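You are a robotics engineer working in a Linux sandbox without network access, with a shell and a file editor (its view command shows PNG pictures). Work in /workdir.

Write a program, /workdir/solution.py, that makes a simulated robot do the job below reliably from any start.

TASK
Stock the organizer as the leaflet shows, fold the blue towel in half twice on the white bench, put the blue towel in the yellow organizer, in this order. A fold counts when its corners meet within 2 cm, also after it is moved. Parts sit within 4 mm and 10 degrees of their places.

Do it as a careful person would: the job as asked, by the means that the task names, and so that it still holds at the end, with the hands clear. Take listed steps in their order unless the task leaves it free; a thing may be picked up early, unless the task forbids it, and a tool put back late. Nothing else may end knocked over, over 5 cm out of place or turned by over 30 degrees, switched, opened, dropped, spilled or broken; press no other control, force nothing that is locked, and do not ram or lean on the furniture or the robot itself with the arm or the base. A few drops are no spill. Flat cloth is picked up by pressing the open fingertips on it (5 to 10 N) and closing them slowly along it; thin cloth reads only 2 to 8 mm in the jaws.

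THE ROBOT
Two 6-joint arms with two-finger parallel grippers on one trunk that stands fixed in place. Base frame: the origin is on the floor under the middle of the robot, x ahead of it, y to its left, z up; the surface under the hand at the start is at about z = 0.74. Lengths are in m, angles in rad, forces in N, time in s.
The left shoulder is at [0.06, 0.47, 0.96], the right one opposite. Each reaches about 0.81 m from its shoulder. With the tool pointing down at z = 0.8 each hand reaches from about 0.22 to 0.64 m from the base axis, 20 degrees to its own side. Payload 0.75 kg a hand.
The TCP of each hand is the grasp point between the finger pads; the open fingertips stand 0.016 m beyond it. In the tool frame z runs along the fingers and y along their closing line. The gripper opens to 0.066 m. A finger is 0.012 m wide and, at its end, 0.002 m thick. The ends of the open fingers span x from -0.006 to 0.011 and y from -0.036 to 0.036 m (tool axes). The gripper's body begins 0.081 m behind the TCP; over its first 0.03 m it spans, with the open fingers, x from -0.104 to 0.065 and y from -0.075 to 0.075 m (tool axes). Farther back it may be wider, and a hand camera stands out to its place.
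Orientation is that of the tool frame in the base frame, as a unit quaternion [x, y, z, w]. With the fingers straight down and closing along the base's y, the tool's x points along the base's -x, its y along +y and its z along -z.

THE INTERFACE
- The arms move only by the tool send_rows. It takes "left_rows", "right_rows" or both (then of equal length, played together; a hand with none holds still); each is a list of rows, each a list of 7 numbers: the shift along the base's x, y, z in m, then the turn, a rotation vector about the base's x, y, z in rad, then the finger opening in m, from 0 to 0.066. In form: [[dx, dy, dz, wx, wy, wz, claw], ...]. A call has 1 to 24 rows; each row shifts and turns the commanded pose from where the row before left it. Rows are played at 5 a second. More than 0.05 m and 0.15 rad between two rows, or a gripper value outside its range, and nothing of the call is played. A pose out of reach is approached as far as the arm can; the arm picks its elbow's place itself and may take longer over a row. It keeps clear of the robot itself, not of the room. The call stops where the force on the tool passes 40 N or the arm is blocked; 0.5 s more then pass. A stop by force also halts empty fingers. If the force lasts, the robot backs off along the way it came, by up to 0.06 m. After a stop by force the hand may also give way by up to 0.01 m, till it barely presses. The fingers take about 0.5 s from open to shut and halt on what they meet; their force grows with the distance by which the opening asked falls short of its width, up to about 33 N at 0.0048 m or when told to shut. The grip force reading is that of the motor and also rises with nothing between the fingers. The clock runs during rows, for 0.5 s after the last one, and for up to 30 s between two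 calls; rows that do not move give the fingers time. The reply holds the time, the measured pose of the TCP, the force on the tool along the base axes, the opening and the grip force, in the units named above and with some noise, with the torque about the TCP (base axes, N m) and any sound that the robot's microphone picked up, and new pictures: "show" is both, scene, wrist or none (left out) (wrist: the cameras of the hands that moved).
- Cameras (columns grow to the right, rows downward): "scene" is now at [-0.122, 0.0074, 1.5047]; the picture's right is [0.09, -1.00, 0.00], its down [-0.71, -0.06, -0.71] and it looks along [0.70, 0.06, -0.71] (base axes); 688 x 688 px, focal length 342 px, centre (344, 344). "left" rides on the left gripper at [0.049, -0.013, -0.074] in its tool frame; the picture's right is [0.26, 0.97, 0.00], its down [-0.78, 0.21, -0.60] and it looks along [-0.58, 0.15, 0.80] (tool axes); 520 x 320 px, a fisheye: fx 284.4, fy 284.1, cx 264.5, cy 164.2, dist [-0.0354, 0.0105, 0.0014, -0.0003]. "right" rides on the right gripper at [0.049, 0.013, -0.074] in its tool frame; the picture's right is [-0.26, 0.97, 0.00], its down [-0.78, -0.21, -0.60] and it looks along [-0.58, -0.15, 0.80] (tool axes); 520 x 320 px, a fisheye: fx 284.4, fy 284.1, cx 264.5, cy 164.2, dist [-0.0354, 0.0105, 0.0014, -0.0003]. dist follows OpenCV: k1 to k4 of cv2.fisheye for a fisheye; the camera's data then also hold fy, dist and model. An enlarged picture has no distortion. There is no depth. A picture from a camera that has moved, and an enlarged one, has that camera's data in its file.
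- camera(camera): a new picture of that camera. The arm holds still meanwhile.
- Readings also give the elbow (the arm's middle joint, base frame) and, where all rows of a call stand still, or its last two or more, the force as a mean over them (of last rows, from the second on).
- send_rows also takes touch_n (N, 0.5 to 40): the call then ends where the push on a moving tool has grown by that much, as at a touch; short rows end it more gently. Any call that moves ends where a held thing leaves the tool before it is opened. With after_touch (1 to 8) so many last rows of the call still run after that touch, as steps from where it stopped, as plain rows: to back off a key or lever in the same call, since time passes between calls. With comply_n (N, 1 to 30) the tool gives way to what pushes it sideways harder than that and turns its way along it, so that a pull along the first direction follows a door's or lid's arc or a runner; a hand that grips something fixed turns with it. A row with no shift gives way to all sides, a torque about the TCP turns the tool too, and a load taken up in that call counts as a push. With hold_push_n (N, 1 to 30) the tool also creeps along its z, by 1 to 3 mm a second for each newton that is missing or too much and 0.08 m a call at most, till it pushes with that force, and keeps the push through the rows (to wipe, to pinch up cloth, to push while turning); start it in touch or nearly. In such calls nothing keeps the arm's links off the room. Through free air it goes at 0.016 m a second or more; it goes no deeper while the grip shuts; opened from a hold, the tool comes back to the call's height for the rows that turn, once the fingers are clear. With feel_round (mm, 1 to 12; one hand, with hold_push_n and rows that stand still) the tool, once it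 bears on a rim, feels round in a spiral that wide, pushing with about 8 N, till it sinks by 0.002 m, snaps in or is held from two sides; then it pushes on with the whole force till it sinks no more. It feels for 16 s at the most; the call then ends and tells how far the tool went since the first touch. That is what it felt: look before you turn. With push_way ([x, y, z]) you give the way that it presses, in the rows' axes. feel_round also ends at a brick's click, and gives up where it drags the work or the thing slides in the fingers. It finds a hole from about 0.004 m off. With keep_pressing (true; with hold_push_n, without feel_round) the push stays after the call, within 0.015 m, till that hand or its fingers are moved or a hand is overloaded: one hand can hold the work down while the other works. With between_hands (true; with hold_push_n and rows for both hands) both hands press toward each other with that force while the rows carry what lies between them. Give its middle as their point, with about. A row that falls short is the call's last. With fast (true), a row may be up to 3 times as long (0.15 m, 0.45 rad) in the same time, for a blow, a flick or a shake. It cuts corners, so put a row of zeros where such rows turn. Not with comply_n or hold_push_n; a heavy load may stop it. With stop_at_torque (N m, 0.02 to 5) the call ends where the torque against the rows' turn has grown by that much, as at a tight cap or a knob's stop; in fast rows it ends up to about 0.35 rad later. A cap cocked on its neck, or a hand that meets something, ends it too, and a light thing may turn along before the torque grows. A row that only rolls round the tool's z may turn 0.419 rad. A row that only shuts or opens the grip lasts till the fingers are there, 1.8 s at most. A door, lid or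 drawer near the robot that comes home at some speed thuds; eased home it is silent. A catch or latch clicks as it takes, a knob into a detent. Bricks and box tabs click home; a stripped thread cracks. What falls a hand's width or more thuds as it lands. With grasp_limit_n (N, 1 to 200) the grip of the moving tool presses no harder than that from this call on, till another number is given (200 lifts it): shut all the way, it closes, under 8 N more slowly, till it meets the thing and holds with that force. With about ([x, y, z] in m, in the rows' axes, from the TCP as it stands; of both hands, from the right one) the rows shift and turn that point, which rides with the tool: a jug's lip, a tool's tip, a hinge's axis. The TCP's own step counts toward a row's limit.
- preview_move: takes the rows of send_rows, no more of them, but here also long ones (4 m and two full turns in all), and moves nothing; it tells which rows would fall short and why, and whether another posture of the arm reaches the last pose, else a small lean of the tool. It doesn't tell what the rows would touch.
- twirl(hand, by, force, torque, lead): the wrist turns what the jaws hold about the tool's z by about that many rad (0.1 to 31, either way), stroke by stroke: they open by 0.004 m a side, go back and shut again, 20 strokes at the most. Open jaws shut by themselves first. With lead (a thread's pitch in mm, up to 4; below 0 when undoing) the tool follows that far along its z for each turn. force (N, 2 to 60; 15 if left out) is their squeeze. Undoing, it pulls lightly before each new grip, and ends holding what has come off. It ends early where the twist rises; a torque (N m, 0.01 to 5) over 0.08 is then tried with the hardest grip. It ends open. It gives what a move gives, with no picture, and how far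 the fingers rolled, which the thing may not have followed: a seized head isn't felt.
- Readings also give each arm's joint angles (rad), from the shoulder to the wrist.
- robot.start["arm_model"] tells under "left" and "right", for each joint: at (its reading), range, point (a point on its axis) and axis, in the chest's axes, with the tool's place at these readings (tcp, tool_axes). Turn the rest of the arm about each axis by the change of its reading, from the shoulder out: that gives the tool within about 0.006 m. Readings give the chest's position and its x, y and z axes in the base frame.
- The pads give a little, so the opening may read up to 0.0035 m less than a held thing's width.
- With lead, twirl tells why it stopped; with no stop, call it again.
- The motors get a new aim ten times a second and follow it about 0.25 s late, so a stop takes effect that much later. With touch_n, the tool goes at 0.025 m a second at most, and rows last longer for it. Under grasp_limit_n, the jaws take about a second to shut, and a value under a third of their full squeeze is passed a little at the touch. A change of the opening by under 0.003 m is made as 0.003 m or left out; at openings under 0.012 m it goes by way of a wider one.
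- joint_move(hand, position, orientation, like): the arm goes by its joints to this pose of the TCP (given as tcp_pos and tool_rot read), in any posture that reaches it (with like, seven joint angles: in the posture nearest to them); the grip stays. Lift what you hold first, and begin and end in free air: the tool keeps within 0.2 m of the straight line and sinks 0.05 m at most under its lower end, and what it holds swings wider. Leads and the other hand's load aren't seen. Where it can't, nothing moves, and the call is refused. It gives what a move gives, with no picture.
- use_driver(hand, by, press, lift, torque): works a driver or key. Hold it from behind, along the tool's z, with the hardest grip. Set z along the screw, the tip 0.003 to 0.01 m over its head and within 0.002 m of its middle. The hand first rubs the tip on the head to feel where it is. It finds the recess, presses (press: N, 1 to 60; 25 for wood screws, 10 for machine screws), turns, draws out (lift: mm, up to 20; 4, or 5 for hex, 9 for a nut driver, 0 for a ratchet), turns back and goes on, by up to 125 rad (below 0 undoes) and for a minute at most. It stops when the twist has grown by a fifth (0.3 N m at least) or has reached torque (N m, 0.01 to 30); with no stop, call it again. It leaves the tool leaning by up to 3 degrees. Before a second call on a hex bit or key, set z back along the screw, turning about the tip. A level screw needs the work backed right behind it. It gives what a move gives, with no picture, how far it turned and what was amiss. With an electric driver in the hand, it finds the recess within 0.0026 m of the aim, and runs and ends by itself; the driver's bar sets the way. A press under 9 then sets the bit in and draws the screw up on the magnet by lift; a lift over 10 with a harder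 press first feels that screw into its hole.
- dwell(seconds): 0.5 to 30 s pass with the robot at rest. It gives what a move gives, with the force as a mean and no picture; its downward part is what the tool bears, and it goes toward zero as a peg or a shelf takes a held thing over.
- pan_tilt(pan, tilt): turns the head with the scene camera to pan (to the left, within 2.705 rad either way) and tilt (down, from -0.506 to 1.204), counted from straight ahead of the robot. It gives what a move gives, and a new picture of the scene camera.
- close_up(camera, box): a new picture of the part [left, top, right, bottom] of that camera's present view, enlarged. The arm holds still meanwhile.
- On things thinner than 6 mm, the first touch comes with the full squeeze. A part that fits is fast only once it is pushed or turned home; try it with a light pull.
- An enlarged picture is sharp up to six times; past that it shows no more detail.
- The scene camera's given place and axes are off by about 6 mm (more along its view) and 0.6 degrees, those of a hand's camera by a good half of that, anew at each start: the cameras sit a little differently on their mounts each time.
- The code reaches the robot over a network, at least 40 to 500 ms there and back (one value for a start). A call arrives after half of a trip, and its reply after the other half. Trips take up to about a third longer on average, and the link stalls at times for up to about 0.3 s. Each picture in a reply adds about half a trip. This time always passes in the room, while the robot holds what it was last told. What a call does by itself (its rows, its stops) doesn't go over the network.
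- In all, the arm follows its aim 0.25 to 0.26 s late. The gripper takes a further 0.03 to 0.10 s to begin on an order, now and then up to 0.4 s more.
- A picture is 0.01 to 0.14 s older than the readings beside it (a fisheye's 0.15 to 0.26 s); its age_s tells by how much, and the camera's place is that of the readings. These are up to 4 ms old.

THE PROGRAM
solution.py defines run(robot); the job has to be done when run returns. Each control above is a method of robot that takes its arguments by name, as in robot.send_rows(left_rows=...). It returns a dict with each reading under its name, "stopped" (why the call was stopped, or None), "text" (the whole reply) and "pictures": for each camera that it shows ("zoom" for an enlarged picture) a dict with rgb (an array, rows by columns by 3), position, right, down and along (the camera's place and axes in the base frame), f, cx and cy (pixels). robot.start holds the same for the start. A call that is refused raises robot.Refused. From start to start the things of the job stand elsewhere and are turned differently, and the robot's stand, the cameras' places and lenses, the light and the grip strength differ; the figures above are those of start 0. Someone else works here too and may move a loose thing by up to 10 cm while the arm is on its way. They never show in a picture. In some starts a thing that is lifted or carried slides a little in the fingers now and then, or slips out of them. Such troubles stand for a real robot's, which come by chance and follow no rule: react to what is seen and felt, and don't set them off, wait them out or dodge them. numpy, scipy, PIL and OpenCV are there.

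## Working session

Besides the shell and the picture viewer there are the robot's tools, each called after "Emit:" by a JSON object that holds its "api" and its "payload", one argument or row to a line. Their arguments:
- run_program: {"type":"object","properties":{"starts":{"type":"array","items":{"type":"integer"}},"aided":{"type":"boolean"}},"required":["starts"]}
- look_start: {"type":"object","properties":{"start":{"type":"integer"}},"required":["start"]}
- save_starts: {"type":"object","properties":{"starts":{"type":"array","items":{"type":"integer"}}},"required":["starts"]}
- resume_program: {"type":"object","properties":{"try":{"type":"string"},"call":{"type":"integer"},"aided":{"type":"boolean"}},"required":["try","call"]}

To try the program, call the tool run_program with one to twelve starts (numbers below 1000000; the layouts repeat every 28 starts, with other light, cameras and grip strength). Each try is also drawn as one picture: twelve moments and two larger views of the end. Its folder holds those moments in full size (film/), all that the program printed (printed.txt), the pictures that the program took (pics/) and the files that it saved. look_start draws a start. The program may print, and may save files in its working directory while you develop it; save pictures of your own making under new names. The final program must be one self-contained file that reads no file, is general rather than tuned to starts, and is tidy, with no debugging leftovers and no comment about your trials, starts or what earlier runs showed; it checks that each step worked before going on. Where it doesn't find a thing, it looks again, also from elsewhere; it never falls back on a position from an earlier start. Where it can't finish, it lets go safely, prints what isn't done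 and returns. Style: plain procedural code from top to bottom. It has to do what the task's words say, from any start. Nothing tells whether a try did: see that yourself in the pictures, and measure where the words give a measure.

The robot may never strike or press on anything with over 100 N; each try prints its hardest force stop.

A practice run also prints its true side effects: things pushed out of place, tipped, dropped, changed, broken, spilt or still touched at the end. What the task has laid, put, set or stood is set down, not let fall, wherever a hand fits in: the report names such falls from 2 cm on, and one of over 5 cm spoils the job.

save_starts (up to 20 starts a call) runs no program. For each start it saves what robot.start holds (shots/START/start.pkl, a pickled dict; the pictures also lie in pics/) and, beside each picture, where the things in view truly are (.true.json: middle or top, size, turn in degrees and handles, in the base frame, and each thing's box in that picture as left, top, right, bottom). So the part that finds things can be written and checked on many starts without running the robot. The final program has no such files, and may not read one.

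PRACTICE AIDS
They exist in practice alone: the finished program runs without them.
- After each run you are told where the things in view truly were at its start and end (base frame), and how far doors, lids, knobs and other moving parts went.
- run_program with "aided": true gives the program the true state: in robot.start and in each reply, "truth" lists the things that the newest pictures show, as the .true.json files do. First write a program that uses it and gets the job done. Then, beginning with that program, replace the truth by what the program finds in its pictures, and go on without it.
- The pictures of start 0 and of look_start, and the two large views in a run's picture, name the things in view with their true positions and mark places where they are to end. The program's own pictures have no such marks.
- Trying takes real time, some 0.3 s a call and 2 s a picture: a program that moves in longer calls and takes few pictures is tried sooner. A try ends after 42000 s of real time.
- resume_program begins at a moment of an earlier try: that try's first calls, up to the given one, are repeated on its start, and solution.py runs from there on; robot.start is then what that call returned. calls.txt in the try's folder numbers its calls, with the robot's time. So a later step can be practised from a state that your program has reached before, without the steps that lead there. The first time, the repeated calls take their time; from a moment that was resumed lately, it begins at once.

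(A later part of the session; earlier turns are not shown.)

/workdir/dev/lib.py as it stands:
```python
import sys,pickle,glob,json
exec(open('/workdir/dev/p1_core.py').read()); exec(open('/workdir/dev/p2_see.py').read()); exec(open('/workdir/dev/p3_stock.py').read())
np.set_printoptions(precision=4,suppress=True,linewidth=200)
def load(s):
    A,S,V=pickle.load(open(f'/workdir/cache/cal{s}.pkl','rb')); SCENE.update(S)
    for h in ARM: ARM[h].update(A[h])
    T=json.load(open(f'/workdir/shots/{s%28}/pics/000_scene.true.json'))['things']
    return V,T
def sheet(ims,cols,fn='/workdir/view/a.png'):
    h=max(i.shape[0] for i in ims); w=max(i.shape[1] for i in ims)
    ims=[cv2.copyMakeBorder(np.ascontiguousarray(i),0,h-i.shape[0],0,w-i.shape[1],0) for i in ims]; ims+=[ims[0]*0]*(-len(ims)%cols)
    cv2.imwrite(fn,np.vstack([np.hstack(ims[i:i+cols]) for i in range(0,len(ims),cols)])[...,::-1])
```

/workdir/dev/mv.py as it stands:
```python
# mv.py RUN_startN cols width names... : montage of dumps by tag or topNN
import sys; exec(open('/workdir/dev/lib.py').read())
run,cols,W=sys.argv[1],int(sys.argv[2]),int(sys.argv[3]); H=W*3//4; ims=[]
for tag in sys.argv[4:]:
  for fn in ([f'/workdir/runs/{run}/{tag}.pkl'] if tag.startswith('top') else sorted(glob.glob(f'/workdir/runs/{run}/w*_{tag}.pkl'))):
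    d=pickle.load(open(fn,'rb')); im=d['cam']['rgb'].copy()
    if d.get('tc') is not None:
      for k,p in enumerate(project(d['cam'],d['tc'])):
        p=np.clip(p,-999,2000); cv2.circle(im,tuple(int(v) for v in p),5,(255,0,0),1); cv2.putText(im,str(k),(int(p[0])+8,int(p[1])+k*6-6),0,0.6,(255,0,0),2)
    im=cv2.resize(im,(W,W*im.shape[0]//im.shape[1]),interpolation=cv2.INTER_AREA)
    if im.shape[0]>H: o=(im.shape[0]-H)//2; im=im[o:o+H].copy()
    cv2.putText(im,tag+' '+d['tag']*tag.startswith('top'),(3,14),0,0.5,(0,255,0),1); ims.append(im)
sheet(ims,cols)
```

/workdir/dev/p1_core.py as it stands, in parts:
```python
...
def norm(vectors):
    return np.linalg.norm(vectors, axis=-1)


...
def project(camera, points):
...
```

Emit:
{"api": "resume_program", "payload": {
  "try": "026_start0",
  "call": 90,
  "aided": true
}}

```text
start 0: the program ran to its end; ended at 281 s after 62 calls; force stops 0; side effects: none; picture: runs/036_start0/film.png
truly, at the start (base frame, m): yellow organizer middle [0.462, 0.026, 0.755], turned -81.0 degrees; brass pipe nipple middle [0.318, -0.196, 0.759], turned -177.0 degrees; brass pipe nipple middle [0.632, -0.241, 0.765], turned 127.0 degrees; brass pipe nipple middle [0.553, -0.187, 0.772], turned 106.0 degrees; brass pipe nipple middle [0.576, -0.286, 0.778], turned -31.0 degrees; brass pipe nipple middle [0.661, -0.173, 0.784], turned -54.0 degrees; brass pipe nipple middle [0.438, -0.279, 0.791], turned -87.0 degrees; black pipe nipple middle [0.552, -0.35, 0.759], turned -84.0 degrees; black pipe nipple middle [0.343, -0.355, 0.765], turned -179.0 degrees; black pipe nipple middle [0.451, -0.177, 0.772], turned -65.0 degrees; black pipe nipple middle [0.296, -0.277, 0.778], turned 66.0 degrees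; black pipe nipple middle [0.35, -0.257, 0.784], turned 119.0 degrees; black pipe nipple middle [0.504, -0.215, 0.791], turned 176.0 degrees; blue towel middle [0.475, 0.37, 0.755], its own corners [[0.439, 0.372, 0.741], [0.402, 0.289, 0.764], [0.508, 0.244, 0.741], [0.585, 0.468, 0.741]], 36% lying open; white bench top [0.595, 0.215, 0.74], turned -90.0 degrees; yellow organizer top [0.516, 0.034, 0.744], turned -81.0 degrees
truly, at the end (base frame, m): yellow organizer middle [0.509, -0.238, 0.755], turned -81.0 degrees; brass pipe nipple middle [0.318, -0.196, 0.759], turned -177.0 degrees; brass pipe nipple middle [0.654, -0.355, 0.765], turned 128.0 degrees; brass pipe nipple middle [0.58, -0.367, 0.772], turned 111.0 degrees; brass pipe nipple middle [0.601, -0.364, 0.778], turned -8.0 degrees; brass pipe nipple middle [0.694, -0.348, 0.784], turned -63.0 degrees; brass pipe nipple middle [0.456, -0.387, 0.791], turned -92.0 degrees; black pipe nipple middle [0.557, -0.373, 0.759], turned -83.0 degrees; black pipe nipple middle [0.341, -0.359, 0.765], turned 176.0 degrees; black pipe nipple middle [0.485, -0.386, 0.772], turned -69.0 degrees; black pipe nipple middle [0.296, -0.277, 0.778], turned 66.0 degrees; black pipe nipple middle [0.374, -0.403, 0.784], turned 113.0 degrees; black pipe nipple middle [0.532, -0.378, 0.791], turned 171.0 degrees; blue towel middle [0.415, 0.099, 0.748], its own corners [[0.353, 0.191, 0.741], [0.37, 0.185, 0.743], [0.435, 0.169, 0.743], [0.321, 0.15, 0.741]], 29% lying open; white bench top [0.595, 0.215, 0.74], turned -90.0 degrees; yellow organizer top [0.564, -0.229, 0.744], turned -81.0 degrees
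```

Emit:
{"api": "resume_program", "payload": {
  "try": "026_start0",
  "call": 90,
  "aided": true
}}

```text
start 0: the program ran to its end; ended at 276 s after 57 calls; force stops 0; side effects: none; picture: runs/037_start0/film.png
truly, at the start (base frame, m): yellow organizer middle [0.462, 0.026, 0.755], turned -81.0 degrees; brass pipe nipple middle [0.318, -0.196, 0.759], turned -177.0 degrees; brass pipe nipple middle [0.632, -0.241, 0.765], turned 127.0 degrees; brass pipe nipple middle [0.553, -0.187, 0.772], turned 106.0 degrees; brass pipe nipple middle [0.576, -0.286, 0.778], turned -31.0 degrees; brass pipe nipple middle [0.661, -0.173, 0.784], turned -54.0 degrees; brass pipe nipple middle [0.438, -0.279, 0.791], turned -87.0 degrees; black pipe nipple middle [0.552, -0.35, 0.759], turned -84.0 degrees; black pipe nipple middle [0.343, -0.355, 0.765], turned -179.0 degrees; black pipe nipple middle [0.451, -0.177, 0.772], turned -65.0 degrees; black pipe nipple middle [0.296, -0.277, 0.778], turned 66.0 degrees; black pipe nipple middle [0.35, -0.257, 0.784], turned 119.0 degrees; black pipe nipple middle [0.504, -0.215, 0.791], turned 176.0 degrees; blue towel middle [0.475, 0.37, 0.755], its own corners [[0.439, 0.372, 0.741], [0.402, 0.289, 0.764], [0.508, 0.244, 0.741], [0.585, 0.468, 0.741]], 36% lying open; white bench top [0.595, 0.215, 0.74], turned -90.0 degrees; yellow organizer top [0.516, 0.034, 0.744], turned -81.0 degrees
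truly, at the end (base frame, m): yellow organizer middle [0.509, -0.238, 0.755], turned -81.0 degrees; brass pipe nipple middle [0.318, -0.196, 0.759], turned -177.0 degrees; brass pipe nipple middle [0.654, -0.355, 0.765], turned 128.0 degrees; brass pipe nipple middle [0.58, -0.367, 0.772], turned 111.0 degrees; brass pipe nipple middle [0.601, -0.364, 0.778], turned -8.0 degrees; brass pipe nipple middle [0.694, -0.348, 0.784], turned -63.0 degrees; brass pipe nipple middle [0.456, -0.387, 0.791], turned -92.0 degrees; black pipe nipple middle [0.557, -0.373, 0.759], turned -83.0 degrees; black pipe nipple middle [0.341, -0.359, 0.765], turned 176.0 degrees; black pipe nipple middle [0.485, -0.386, 0.772], turned -69.0 degrees; black pipe nipple middle [0.296, -0.277, 0.778], turned 66.0 degrees; black pipe nipple middle [0.374, -0.403, 0.784], turned 113.0 degrees; black pipe nipple middle [0.532, -0.378, 0.791], turned 171.0 degrees; blue towel middle [0.478, 0.08, 0.747], its own corners [[0.417, 0.17, 0.741], [0.424, 0.153, 0.762], [0.418, 0.145, 0.761], [0.403, 0.163, 0.741]], 27% lying open; white bench top [0.595, 0.215, 0.74], turned -90.0 degrees; yellow organizer top [0.564, -0.229, 0.744], turned -81.0 degrees
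```

Emit:
{"api": "resume_program", "payload": {
  "try": "026_start0",
  "call": 61,
  "aided": true
}}

```text
start 0: the program ran to its end; ended at 275 s after 97 calls; force stops 0; side effects: none; picture: runs/038_start0/film.png
truly, at the start (base frame, m): yellow organizer middle [0.462, 0.026, 0.755], turned -81.0 degrees; brass pipe nipple middle [0.318, -0.196, 0.759], turned -177.0 degrees; brass pipe nipple middle [0.632, -0.241, 0.765], turned 127.0 degrees; brass pipe nipple middle [0.553, -0.187, 0.772], turned 106.0 degrees; brass pipe nipple middle [0.576, -0.286, 0.778], turned -31.0 degrees; brass pipe nipple middle [0.661, -0.173, 0.784], turned -54.0 degrees; brass pipe nipple middle [0.438, -0.279, 0.791], turned -87.0 degrees; black pipe nipple middle [0.552, -0.35, 0.759], turned -84.0 degrees; black pipe nipple middle [0.343, -0.355, 0.765], turned -179.0 degrees; black pipe nipple middle [0.451, -0.177, 0.772], turned -65.0 degrees; black pipe nipple middle [0.296, -0.277, 0.778], turned 66.0 degrees; black pipe nipple middle [0.35, -0.257, 0.784], turned 119.0 degrees; black pipe nipple middle [0.504, -0.215, 0.791], turned 176.0 degrees; blue towel middle [0.475, 0.37, 0.755], its own corners [[0.439, 0.372, 0.741], [0.402, 0.289, 0.764], [0.508, 0.244, 0.741], [0.585, 0.468, 0.741]], 36% lying open; white bench top [0.595, 0.215, 0.74], turned -90.0 degrees; yellow organizer top [0.516, 0.034, 0.744], turned -81.0 degrees
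truly, at the end (base frame, m): yellow organizer middle [0.509, -0.238, 0.755], turned -81.0 degrees; brass pipe nipple middle [0.318, -0.196, 0.759], turned -177.0 degrees; brass pipe nipple middle [0.654, -0.355, 0.765], turned 128.0 degrees; brass pipe nipple middle [0.58, -0.367, 0.772], turned 111.0 degrees; brass pipe nipple middle [0.601, -0.364, 0.778], turned -8.0 degrees; brass pipe nipple middle [0.694, -0.348, 0.784], turned -63.0 degrees; brass pipe nipple middle [0.456, -0.387, 0.791], turned -92.0 degrees; black pipe nipple middle [0.557, -0.373, 0.759], turned -83.0 degrees; black pipe nipple middle [0.341, -0.359, 0.765], turned 176.0 degrees; black pipe nipple middle [0.485, -0.386, 0.772], turned -69.0 degrees; black pipe nipple middle [0.296, -0.277, 0.778], turned 66.0 degrees; black pipe nipple middle [0.374, -0.403, 0.784], turned 113.0 degrees; black pipe nipple middle [0.532, -0.378, 0.791], turned 171.0 degrees; blue towel middle [0.367, 0.076, 0.752], its own corners [[0.322, 0.198, 0.741], [0.341, 0.15, 0.746], [0.299, 0.035, 0.777], [0.317, 0.083, 0.741]], 27% lying open; white bench top [0.595, 0.215, 0.74], turned -90.0 degrees; yellow organizer top [0.564, -0.229, 0.744], turned -81.0 degrees
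```

```bash
cd /workdir; cat dev/queue.json; for r in 036 037 038; do echo == $r; cut -c1-260 runs/${r}_start0/log.txt; done; ls runs/036_start0
```

```text
[]== 036
195 VARIANT hem
201     down ([3, -4, -3], [-10, -11, 2])
206    shoved [3, -6, 2] [-19, 0, 11] [-16.9  11.5  15.7]
211 TURNED 1-2[10,11,8] 0-3[8,2,3] (array([0.496 , 0.1082]), 0.30657830834388733, 0.16906297206878662, np.float64(0.3374719783302877))
218     down ([1, -1, -3], [-6, -9, -2])
220    shoved [8, -1, 2] [-22, -27, 4] [ 16.5 -11.7   6. ]
226 TURNED 1-2[12,9,9] 0-3[7,-2,3] (array([0.4843, 0.1121]), 0.303220272064209, 0.1677451729774475, np.float64(0.15231297380241132))
226 TOP 0 turned 0.5 [614, 215, 744, 333, 172, 750, 321, 163, 741, 607, 217, 741]
233     down ([5, -4, -1], [-11, -14, 2]) ([3, 4, 1], [16, -10, -3])
233    F20 [614, 215, 744, 336, 169, 749, 323, 160, 741, 607, 217, 741] [0.052, 0.0525] 1-2[13,9,8] 0-3[7,-2,3]
243    pinched (0.004, [76, 31], 'c1[-26,22,0]') (0.0097, [77, 35], 'c2[-61,108,-1]')
243    F21 [618, 219, 744, 378, 176, 741, 365, 168, 741, 612, 220, 741] [0.004, 0.0097] 2-1[-13,-8,0] 0-3[6,-1,3]
246    F2up [583, 232, 744, 372, 178, 803, 370, 180, 786, 584, 230, 741] [0.0035, 0.0077] 1-2[2,-2,17] 0-3[-1,2,3]
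249    F2hang [362, 183, 788, 324, 173, 989, 323, 174, 970, 364, 151, 768] [] 1-2[1,-1,19] 0-3[-2,32,20]
249     forces [ 0.6 -0.1 -7.4] [ 1.1  0.9 -6.8] [6]
254    lying ([361, 176], '104', 'c0[-3,0,-1]') ([381, 7], '111', 'c3[-49,117,-1]') [171] 3-0[-26,-53,0] 1-2[0,-1,19]
257    F2hang [352, 184, 781, 322, 174, 984, 323, 174, 963, 358, 145, 762] [] 1-2[-1,0,21] 0-3[-6,39,19]
257     forces [10.5 -8.6  1. ] [ 0.2 -1.4 -7.1] [-4]
262    lying ([354, 176], '103', 'c0[-4,1,-1]') ([370, -1], '94', 'c3[-45,128,-1]') [178] 3-0[-25,-50,0] 1-2[0,-1,19]
264    F2near [349, 177, 741, 403, 173, 753, 439, 175, 746, 325, 126, 741] [0.0037, 0.0075] 1-0[54,-4,12] 3-0[-24,-51,0] 1-2[-36,-2,7]
268    placed [1, 0, 1] [0, 2, 3]
268    F2low [354, 177, 741, 406, 173, 747, 439, 171, 743, 329, 128, 741] [0.0037, 0.008] 1-0[52,-4,6] 3-0[-25,-49,0] 1-2[-33,2,4]
272    F2open [364, 181, 741, 376, 158, 747, 451, 167, 742, 339, 142, 741] [0.055, 0.0555] 1-0[12,-23,6] 3-0[-25,-39,0] 1-3[37,16,6]
272     moved [-15, -6, -8] [-11, -3, -7]
274     moved [-9, 3, 2] [-9, 0, 0]
276    F2free [361, 189, 741, 378, 183, 743, 443, 167, 743, 329, 148, 741] [0.0555, 0.0565] 1-0[17,-6,2] 3-0[-32,-41,0] 2-1[65,-16,0] 1-3[49,35,2]
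281 TOP 1 F2 0.29 [362, 187, 741, 379, 181, 743, 444, 165, 743, 330, 146, 741]
281 FOLD2 1-0[17,-6,2] 3-0[-32,-41,0] 2-1[65,-16,0] 1-3[49,35,2] (array([0.423 , 0.0975]), 0.18599995970726013, 0.18299999833106995, np.float64(0.0))
== 037
195 VARIANT straddle
201     down ([3, -4, -3], [-4, -6, 0])
206    shoved [3, -5, 2] [-17, 4, 15] [-16.8  11.2  16. ]
211 TURNED 1-2[10,10,9] 0-3[7,2,3] (array([0.4962, 0.1086]), 0.30626410245895386, 0.1690455675125122, np.float64(0.3449432437419096))
218     down ([1, -1, -3], [-6, -6, -3])
220    shoved [8, -1, 2] [-19, -25, 13] [ 17.  -11.6   5.9]
226 TURNED 1-2[13,9,9] 0-3[7,-2,3] (array([0.4837, 0.1121]), 0.3036518394947052, 0.1675480306148529, np.float64(0.1433632212221183))
226 TOP 0 turned 0.51 [615, 213, 744, 335, 173, 750, 322, 164, 741, 608, 215, 741]
233     down ([0, 1, -3], [-4, -2, 4]) ([0, 2, -2], [4, -6, 0])
233    F20 [615, 213, 744, 334, 173, 749, 322, 164, 741, 608, 215, 741] [0.066, 0.066] 1-2[12,9,8] 0-3[7,-2,3]
244    pinched (0.003, [18, 19], 'c2[-18,9,9]') (0.0022, [22, 23], 'c2[-47,124,16]')
244    F21 [599, 221, 745, 332, 165, 767, 328, 163, 760, 600, 219, 741] [0.003, 0.0022] 1-2[4,2,7] 0-3[-1,2,4]
246    F2up [570, 211, 745, 335, 161, 837, 331, 159, 829, 572, 210, 741] [0.003, 0.002] 1-2[4,2,8] 0-3[-2,1,4]
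250    F2hang [389, 145, 813, 333, 170, 1069, 328, 168, 1062, 385, 136, 808] [] 1-2[5,2,7] 0-3[4,9,5]
250     forces [ 1.2 -3.3 -5.7] [ 0.5  0.5 -7.2] [-2]
255    lying ([419, 146], '107', 'c3[-4,-2,-1]') ([424, -11], '97', 'c3[-9,154,-1]') [156] 3-0[-19,-5,0] 1-2[5,2,7]
258    F2near [420, 152, 741, 423, 145, 780, 418, 143, 773, 404, 145, 741] [0.003, 0.0022] 1-0[3,-7,39] 2-0[-2,-9,32] 3-0[-16,-7,0] 1-2[5,2,7] 1-3[19,0,39] 2-3[14,-2,32]
261    placed [1, 0, 1] [1, -1, 0]
261    F2low [420, 152, 741, 427, 142, 764, 422, 140, 757, 404, 145, 741] [0.003, 0.002] 1-0[7,-10,23] 2-0[2,-12,16] 3-0[-16,-7,0] 1-2[5,2,7] 1-3[23,-3,23] 2-3[18,-5,16]
267    F2open [432, 161, 741, 436, 147, 765, 431, 143, 763, 416, 155, 741] [0.0655, 0.0658] 1-0[4,-14,24] 2-0[-1,-18,22] 3-0[-16,-6,0] 1-2[5,4,2] 1-3[20,-8,24] 2-3[15,-12,22]
267     moved [-1, -3, -8] [6, 2, -7]
269     moved [-4, 7, 1] [-5, -4, 1]
270    F2free [426, 167, 741, 433, 150, 762, 427, 142, 761, 412, 160, 741] [0.066, 0.066] 1-0[7,-17,21] 2-0[1,-25,20] 3-0[-14,-7,0] 1-2[6,8,1] 1-3[21,-10,21] 2-3[15,-18,20]
276 TOP 1 F2 0.27 [426, 167, 741, 433, 150, 762, 427, 142, 761, 412, 160, 741]
276 FOLD2 1-0[7,-17,21] 2-0[1,-25,20] 3-0[-14,-7,0] 1-2[6,8,1] 1-3[21,-10,21] 2-3[15,-18,20] (array([0.4918, 0.0756]), 0.17502324283123016, 0.1699938029050827, np.float64(3.060717111815994))
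== 038
144 VARIANT diag1
144 TOP 0 flat 0.85 [315, 312, 741, 282, 22, 741, 609, -6, 742, 570, 270, 741]
152     down ([0, 0, -1], [-3, -3, 1]) ([1, 1, -2], [13, -2, -1])
152    F10 [316, 311, 740, 283, 23, 740, 609, -6, 742, 570, 270, 741] [0.0498, 0.0525] 
163    pinched (0.0022, [41, 44], 'c0[-2,2,-4]') (0.0022, [45, 47], 'c1[-10,-11,1]')
163    F11 [350, 265, 745, 324, 56, 741, 606, -6, 742, 566, 276, 741] [0.0022, 0.0022] 
166    F1up [353, 263, 817, 322, 64, 801, 589, -1, 747, 604, 284, 741] [0.0022, 0.0022] 
169    F1hang [334, 250, 1065, 326, 51, 1055, 368, 14, 777, 323, 294, 800] [] 
169     forces [ 1.  -0.4 -6.5] [ 7.7 18.5  5.9] [-2]
175    lying ([338, 305], '93', 'c3[-3,-1,5]') ([311, 16], '100', 'c2[5,-3,-1]') [290] 
178    F1near [367, 264, 762, 340, 60, 755, 316, 13, 741, 333, 304, 748] [0.0022, 0.0022] 1-2[24,47,14] 0-3[34,-40,14]
182    placed [1, 0, 0] [-1, 1, 0]
182    F1low [374, 259, 742, 342, 56, 742, 316, 13, 741, 337, 305, 748] [0.0022, 0.0022] 3-0[-37,46,6] 1-2[26,43,1]
186    F1open [339, 298, 741, 310, 31, 743, 301, 11, 741, 326, 310, 741] [0.055, 0.0548] 3-0[-13,12,0] 1-2[9,20,2]
186     moved [-7, 10, -3] [-11, -10, 3]
188     moved [-9, 10, 2] [-4, -4, 0]
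190    F1free [328, 301, 744, 302, 17, 746, 295, 5, 741, 319, 300, 741] [0.056, 0.056] 1-2[7,12,5] 0-3[9,1,3]
195 TOP 1 F1 0.51 [328, 301, 744, 302, 17, 746, 295, 5, 741, 319, 300, 741]
195 FOLD1 1-2[7,12,5] 0-3[9,1,3] (array([0.3914, 0.1477]), 0.30188682675361633, 0.16807429492473602, np.float64(1.4749164022815369))
201     down ([-1, 0, -3], [-3, -4, 1])
205    shoved [3, -7, 2] [-18, 7, 12] [-16.5  11.5  15.8]
211 TURNED 1-2[14,-1,4] 0-3[5,-3,2] (array([0.496, 0.107]), 0.3018859028816223, 0.17177939414978027, np.float64(0.45063112449684045))
218     down ([1, -1, -3], [-2, -1, 2])
220    shoved [9, -4, 2] [-25, -30, 9] [ 14.  -11.6   9. ]
225 TURNED 1-2[13,-4,4] 0-3[4,-5,3] (array([0.4825, 0.1089]), 0.30185675621032715, 0.16858799755573273, np.float64(0.18572567527357478))
225 TOP 2 turned 0.5 [603, 214, 744, 338, 160, 745, 325, 164, 741, 599, 219, 741]
232     down ([4, -3, -1], [-15, -12, 13]) ([1, 2, 0], [8, 0, 0])
232    F20 [603, 214, 744, 345, 154, 748, 331, 160, 741, 599, 219, 741] [0.052, 0.0522] 1-2[14,-6,7] 0-3[4,-5,3]
243    pinched (0.0022, [78, 27], 'c1[-20,11,3]') (0.0027, [74, 35], 'c1[-34,113,2]')
243    F21 [611, 209, 744, 384, 162, 744, 364, 161, 741, 608, 215, 741] [0.0022, 0.0027] 1-2[20,1,3] 0-3[3,-6,3]
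246    F2up [585, 220, 745, 384, 166, 803, 323, 150, 741, 605, 214, 747] [0.0022, 0.0025] 3-0[20,-6,2]
249    F2hang [374, 158, 785, 329, 169, 990, 337, -12, 822, 360, 76, 741] [] 
249     forces [ 1.6 -1.9 -6.6] [ 1.6  3.6 -6.7] [9]
255    lying ([344, 179], '96', 'c0[1,1,-1]') ([324, 39], '92', 'c2[35,-23,31]') [142] 2-3[-3,-61,32]
257    F2near [348, 184, 741, 398, 154, 750, 350, 17, 771, 362, 78, 741] [0.0022, 0.0027] 1-0[50,-30,9] 2-3[-12,-61,30]
260    placed [2, 0, 0] [0, 1, 2]
260    F2low [348, 185, 741, 402, 152, 744, 365, 20, 778, 361, 78, 741] [0.0022, 0.0027] 1-0[54,-33,3] 2-3[4,-58,37]
265    F2open [343, 192, 741, 363, 142, 743, 323, 33, 766, 337, 79, 741] [0.0555, 0.0553] 1-0[20,-50,2] 1-3[26,63,2] 2-3[-14,-46,25]
265     moved [-13, 2, -8] [-9, 6, -7]
267     moved [-10, 1, 0] [-10, 0, 1]
269    F2free [332, 194, 741, 351, 146, 746, 309, 31, 777, 327, 79, 741] [0.056, 0.0565] 1-0[19,-48,5] 2-3[-18,-48,36]
274 TOP 3 F2 0.27 [332, 194, 741, 351, 146, 746, 309, 31, 777, 327, 79, 741]
274 FOLD2 1-0[19,-48,5] 2-3[-18,-48,36] (array([0.3819, 0.0849]), 0.1813884675502777, 0.16994605958461761, np.float64(1.2745706550584563))
calls.txt
film
film.png
log.txt
pics
printed.txt
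solution.py
top00.pkl
top00.png
top01.pkl
top01.png
w000_F20_s.pkl
w001_F20_l.pkl
w002_F20_r.pkl
w003_F21_s.pkl
w004_F21_l.pkl
w005_F21_r.pkl
w006_F2up_s.pkl
w007_F2up_l.pkl
w008_F2up_r.pkl
w009_F2hang_s.pkl
w010_F2half.pkl
w011_F2hang_s.pkl
w012_F2half.pkl
w013_F2near_s.pkl
w014_F2near_l.pkl
w015_F2near_r.pkl
w016_F2low_s.pkl
w017_F2low_l.pkl
w018_F2low_r.pkl
w019_F2open_s.pkl
w020_F2open_l.pkl
w021_F2open_r.pkl
w022_F2free_s.pkl
w023_F2free_l.pkl
w024_F2free_r.pkl
```

```bash
cd /workdir; python3 dev/mv.py 037_start0 4 420 top00 F21_l F21_r F2hang_s F2half F2near_l F2low_s F2low_l F2open_s F2open_l F2free_s top01
```

```text
(no output)
```

View /workdir/view/a.png

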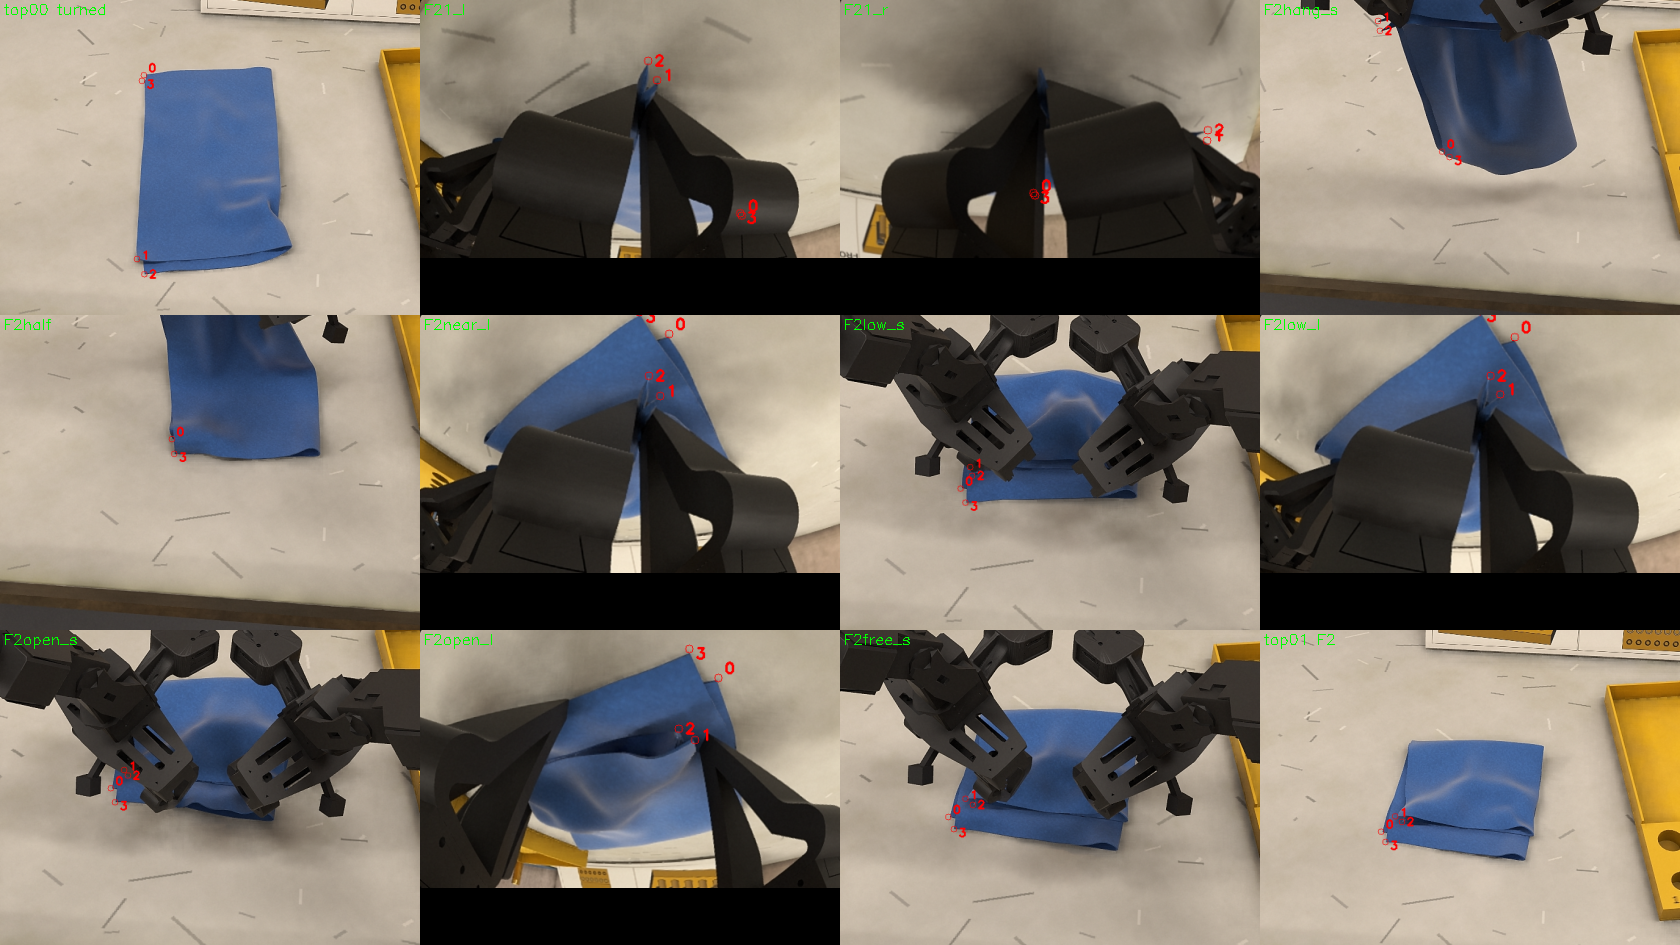

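```bash
cd /workdir
cat dev/mv.py dev/cz.py; python3 dev/mv.py 036_start0 4 420 F21_l F21_r F2hang_s F2half F2low_s top01; cp view/a.png view/b.png; python3 dev/mv.py 038_start0 4 420 F11_l F1hang_s F1half F1low_s F1open_s top01 top02 top03; python3 - <<'E'
import cv2,numpy as np
a=cv2.imread('/workdir/view/a.png');b=cv2.imread('/workdir/view/b.png')
cv2.imwrite('/workdir/view/a.png',np.vstack([b,a]))
E
```

```text
# mv.py RUN_startN cols width names... : montage of dumps by tag or topNN
import sys; exec(open('/workdir/dev/lib.py').read())
run,cols,W=sys.argv[1],int(sys.argv[2]),int(sys.argv[3]); H=W*3//4; ims=[]
for tag in sys.argv[4:]:
  for fn in ([f'/workdir/runs/{run}/{tag}.pkl'] if tag.startswith('top') else sorted(glob.glob(f'/workdir/runs/{run}/w*_{tag}.pkl'))):
    d=pickle.load(open(fn,'rb')); im=d['cam']['rgb'].copy()
    if d.get('tc') is not None:
      for k,p in enumerate(project(d['cam'],d['tc'])):
        p=np.clip(p,-999,2000); cv2.circle(im,tuple(int(v) for v in p),5,(255,0,0),1); cv2.putText(im,str(k),(int(p[0])+8,int(p[1])+k*6-6),0,0.6,(255,0,0),2)
    im=cv2.resize(im,(W,W*im.shape[0]//im.shape[1]),interpolation=cv2.INTER_AREA)
    if im.shape[0]>H: o=(im.shape[0]-H)//2; im=im[o:o+H].copy()
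    cv2.putText(im,tag+' '+d['tag']*tag.startswith('top'),(3,14),0,0.5,(0,255,0),1); ims.append(im)
sheet(ims,cols)
# cz.py RUN tag half size cols [starts]: top-down crops round the true corners (pairs merged) from top*.pkl
import sys; exec(open('/workdir/dev/lib.py').read())
run,tag,half,size,cols=sys.argv[1],sys.argv[2],float(sys.argv[3]),int(sys.argv[4]),int(sys.argv[5]); starts=sys.argv[6].split(',') if len(sys.argv)>6 else ['*']
ims=[]
for s in starts:
  for fn in sorted(glob.glob(f'/workdir/runs/{run}_start{s}/top*.pkl')):
    d=pickle.load(open(fn,'rb'))
    if d['tag']!=tag: continue
    T=d['tc']; done=[]
    for k in np.argsort(-T[:,1]):
        if any(norm(T[k]-q)<0.07 for q in done): continue
        done.append(T[k]); mid=T[k]
        px=project(d['cam'],np.array([mid+half*(a*d['cam']['axes'][:,0]+b*d['cam']['axes'][:,1]) for a,b in((-1,-1),(1,1))]))
        sc=size/(px[1,0]-px[0,0]); M=np.array([[sc,0,-sc*px[0,0]],[0,sc,-sc*px[0,1]]])
        im=cv2.warpAffine(d['cam']['rgb'],M,(size,size),flags=cv2.INTER_CUBIC); im=(255*(im/255.)**0.8).astype(np.uint8)
        for j,p in enumerate(project(d['cam'],T)):
            u=(M@np.r_[p,1]).astype(int); cv2.circle(im,tuple(u),2,(255,0,0),-1); cv2.putText(im,'%d:%d'%(j,1e3*(T[j,2]-.74)),(u[0]+4,u[1]),0,0.45,(255,0,0),1)
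        cv2.putText(im,fn.split('start')[1][:-4],(3,14),0,0.45,(0,120,0),1); ims.append(im)
sheet(ims,cols)
```

View /workdir/view/a.png

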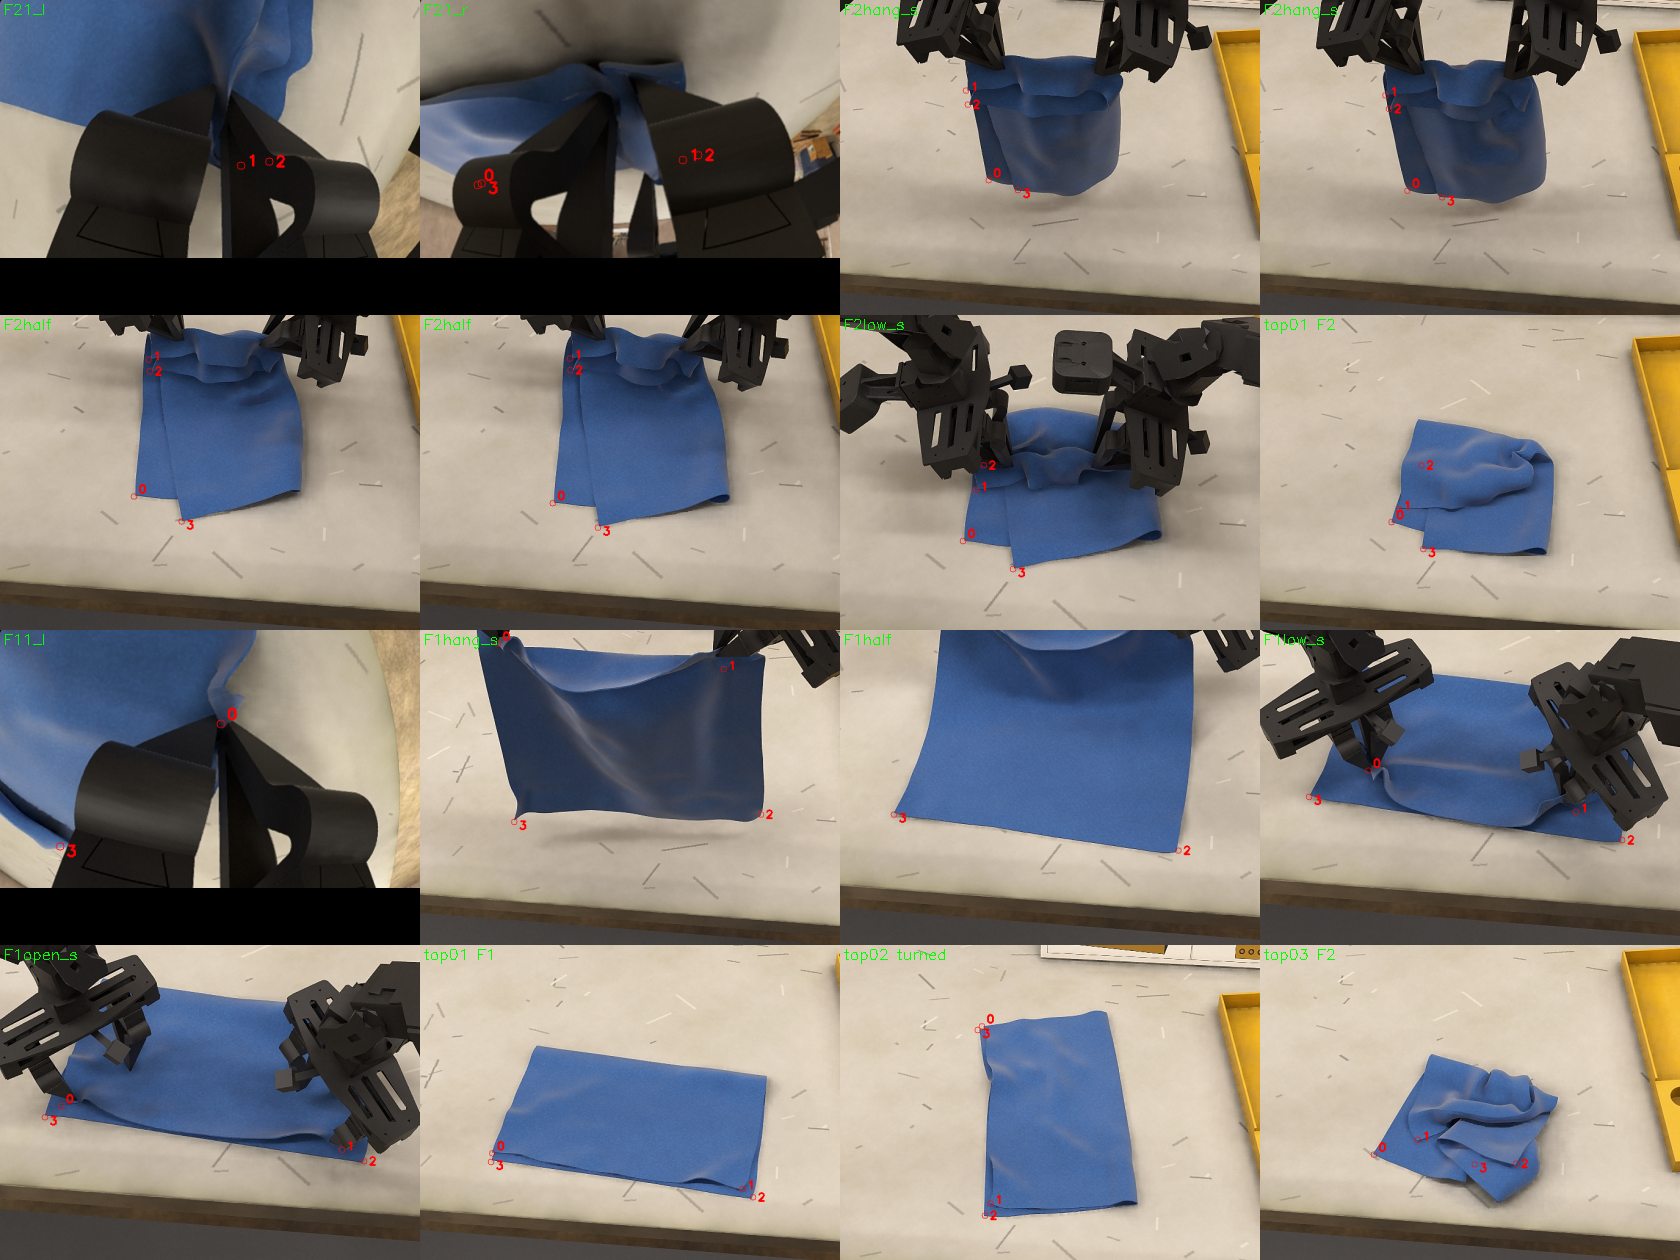

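```bash
cd /workdir; python3 - <<'E'
exec(open('/workdir/dev/lib.py').read())
ims=[]
for tag,half in (('w001_F20_l',.06),('w004_F21_l',.05),('w015_F2low_l',.05),('w018_F2open_l',.05),('w021_F2free_l',.05),('w022_F2free_r',0),('top01',.04),('top01',-1)):
    fn=glob.glob('/workdir/runs/037_start0/*'+tag.split('_',1)[-1]+'.pkl')[0]
    d=pickle.load(open(fn,'rb')); im=d['cam']['rgb'].copy(); T=d['tc']; px=project(d['cam'],T)
    if half>0:
        c=px[1]; r=np.linalg.norm(project(d['cam'],T[1:2]+half*d['cam']['axes'][:,0])[0]-c)
    elif half==0: c=np.array([im.shape[1]/2,im.shape[0]/2]); r=im.shape[0]/2
    else:
        c=project(d['cam'],np.array([[0.42,0.0,0.75]]))[0]; r=np.linalg.norm(project(d['cam'],np.array([[0.42,0.04,0.75]]))[0]-c)
    sc=210/r; M=np.array([[sc,0,210-sc*c[0]],[0,sc,210-sc*c[1]]]); im=cv2.warpAffine(im,M,(420,420),flags=cv2.INTER_CUBIC); im=(255*(im/255.)**0.65).astype(np.uint8)
    for j,p in enumerate(px):
        u=np.clip(M@np.r_[p,1],-999,999).astype(int); cv2.circle(im,tuple(int(v) for v in u),2,(255,0,0),-1); cv2.putText(im,'%d:%d'%(j,1e3*(T[j,2]-.74)),(int(u[0])+4,int(u[1])),0,0.45,(255,0,0),1)
    cv2.putText(im,tag,(3,14),0,0.5,(0,120,0),1); ims.append(im)
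sheet(ims,4)
E
```

```text
(no output)
```

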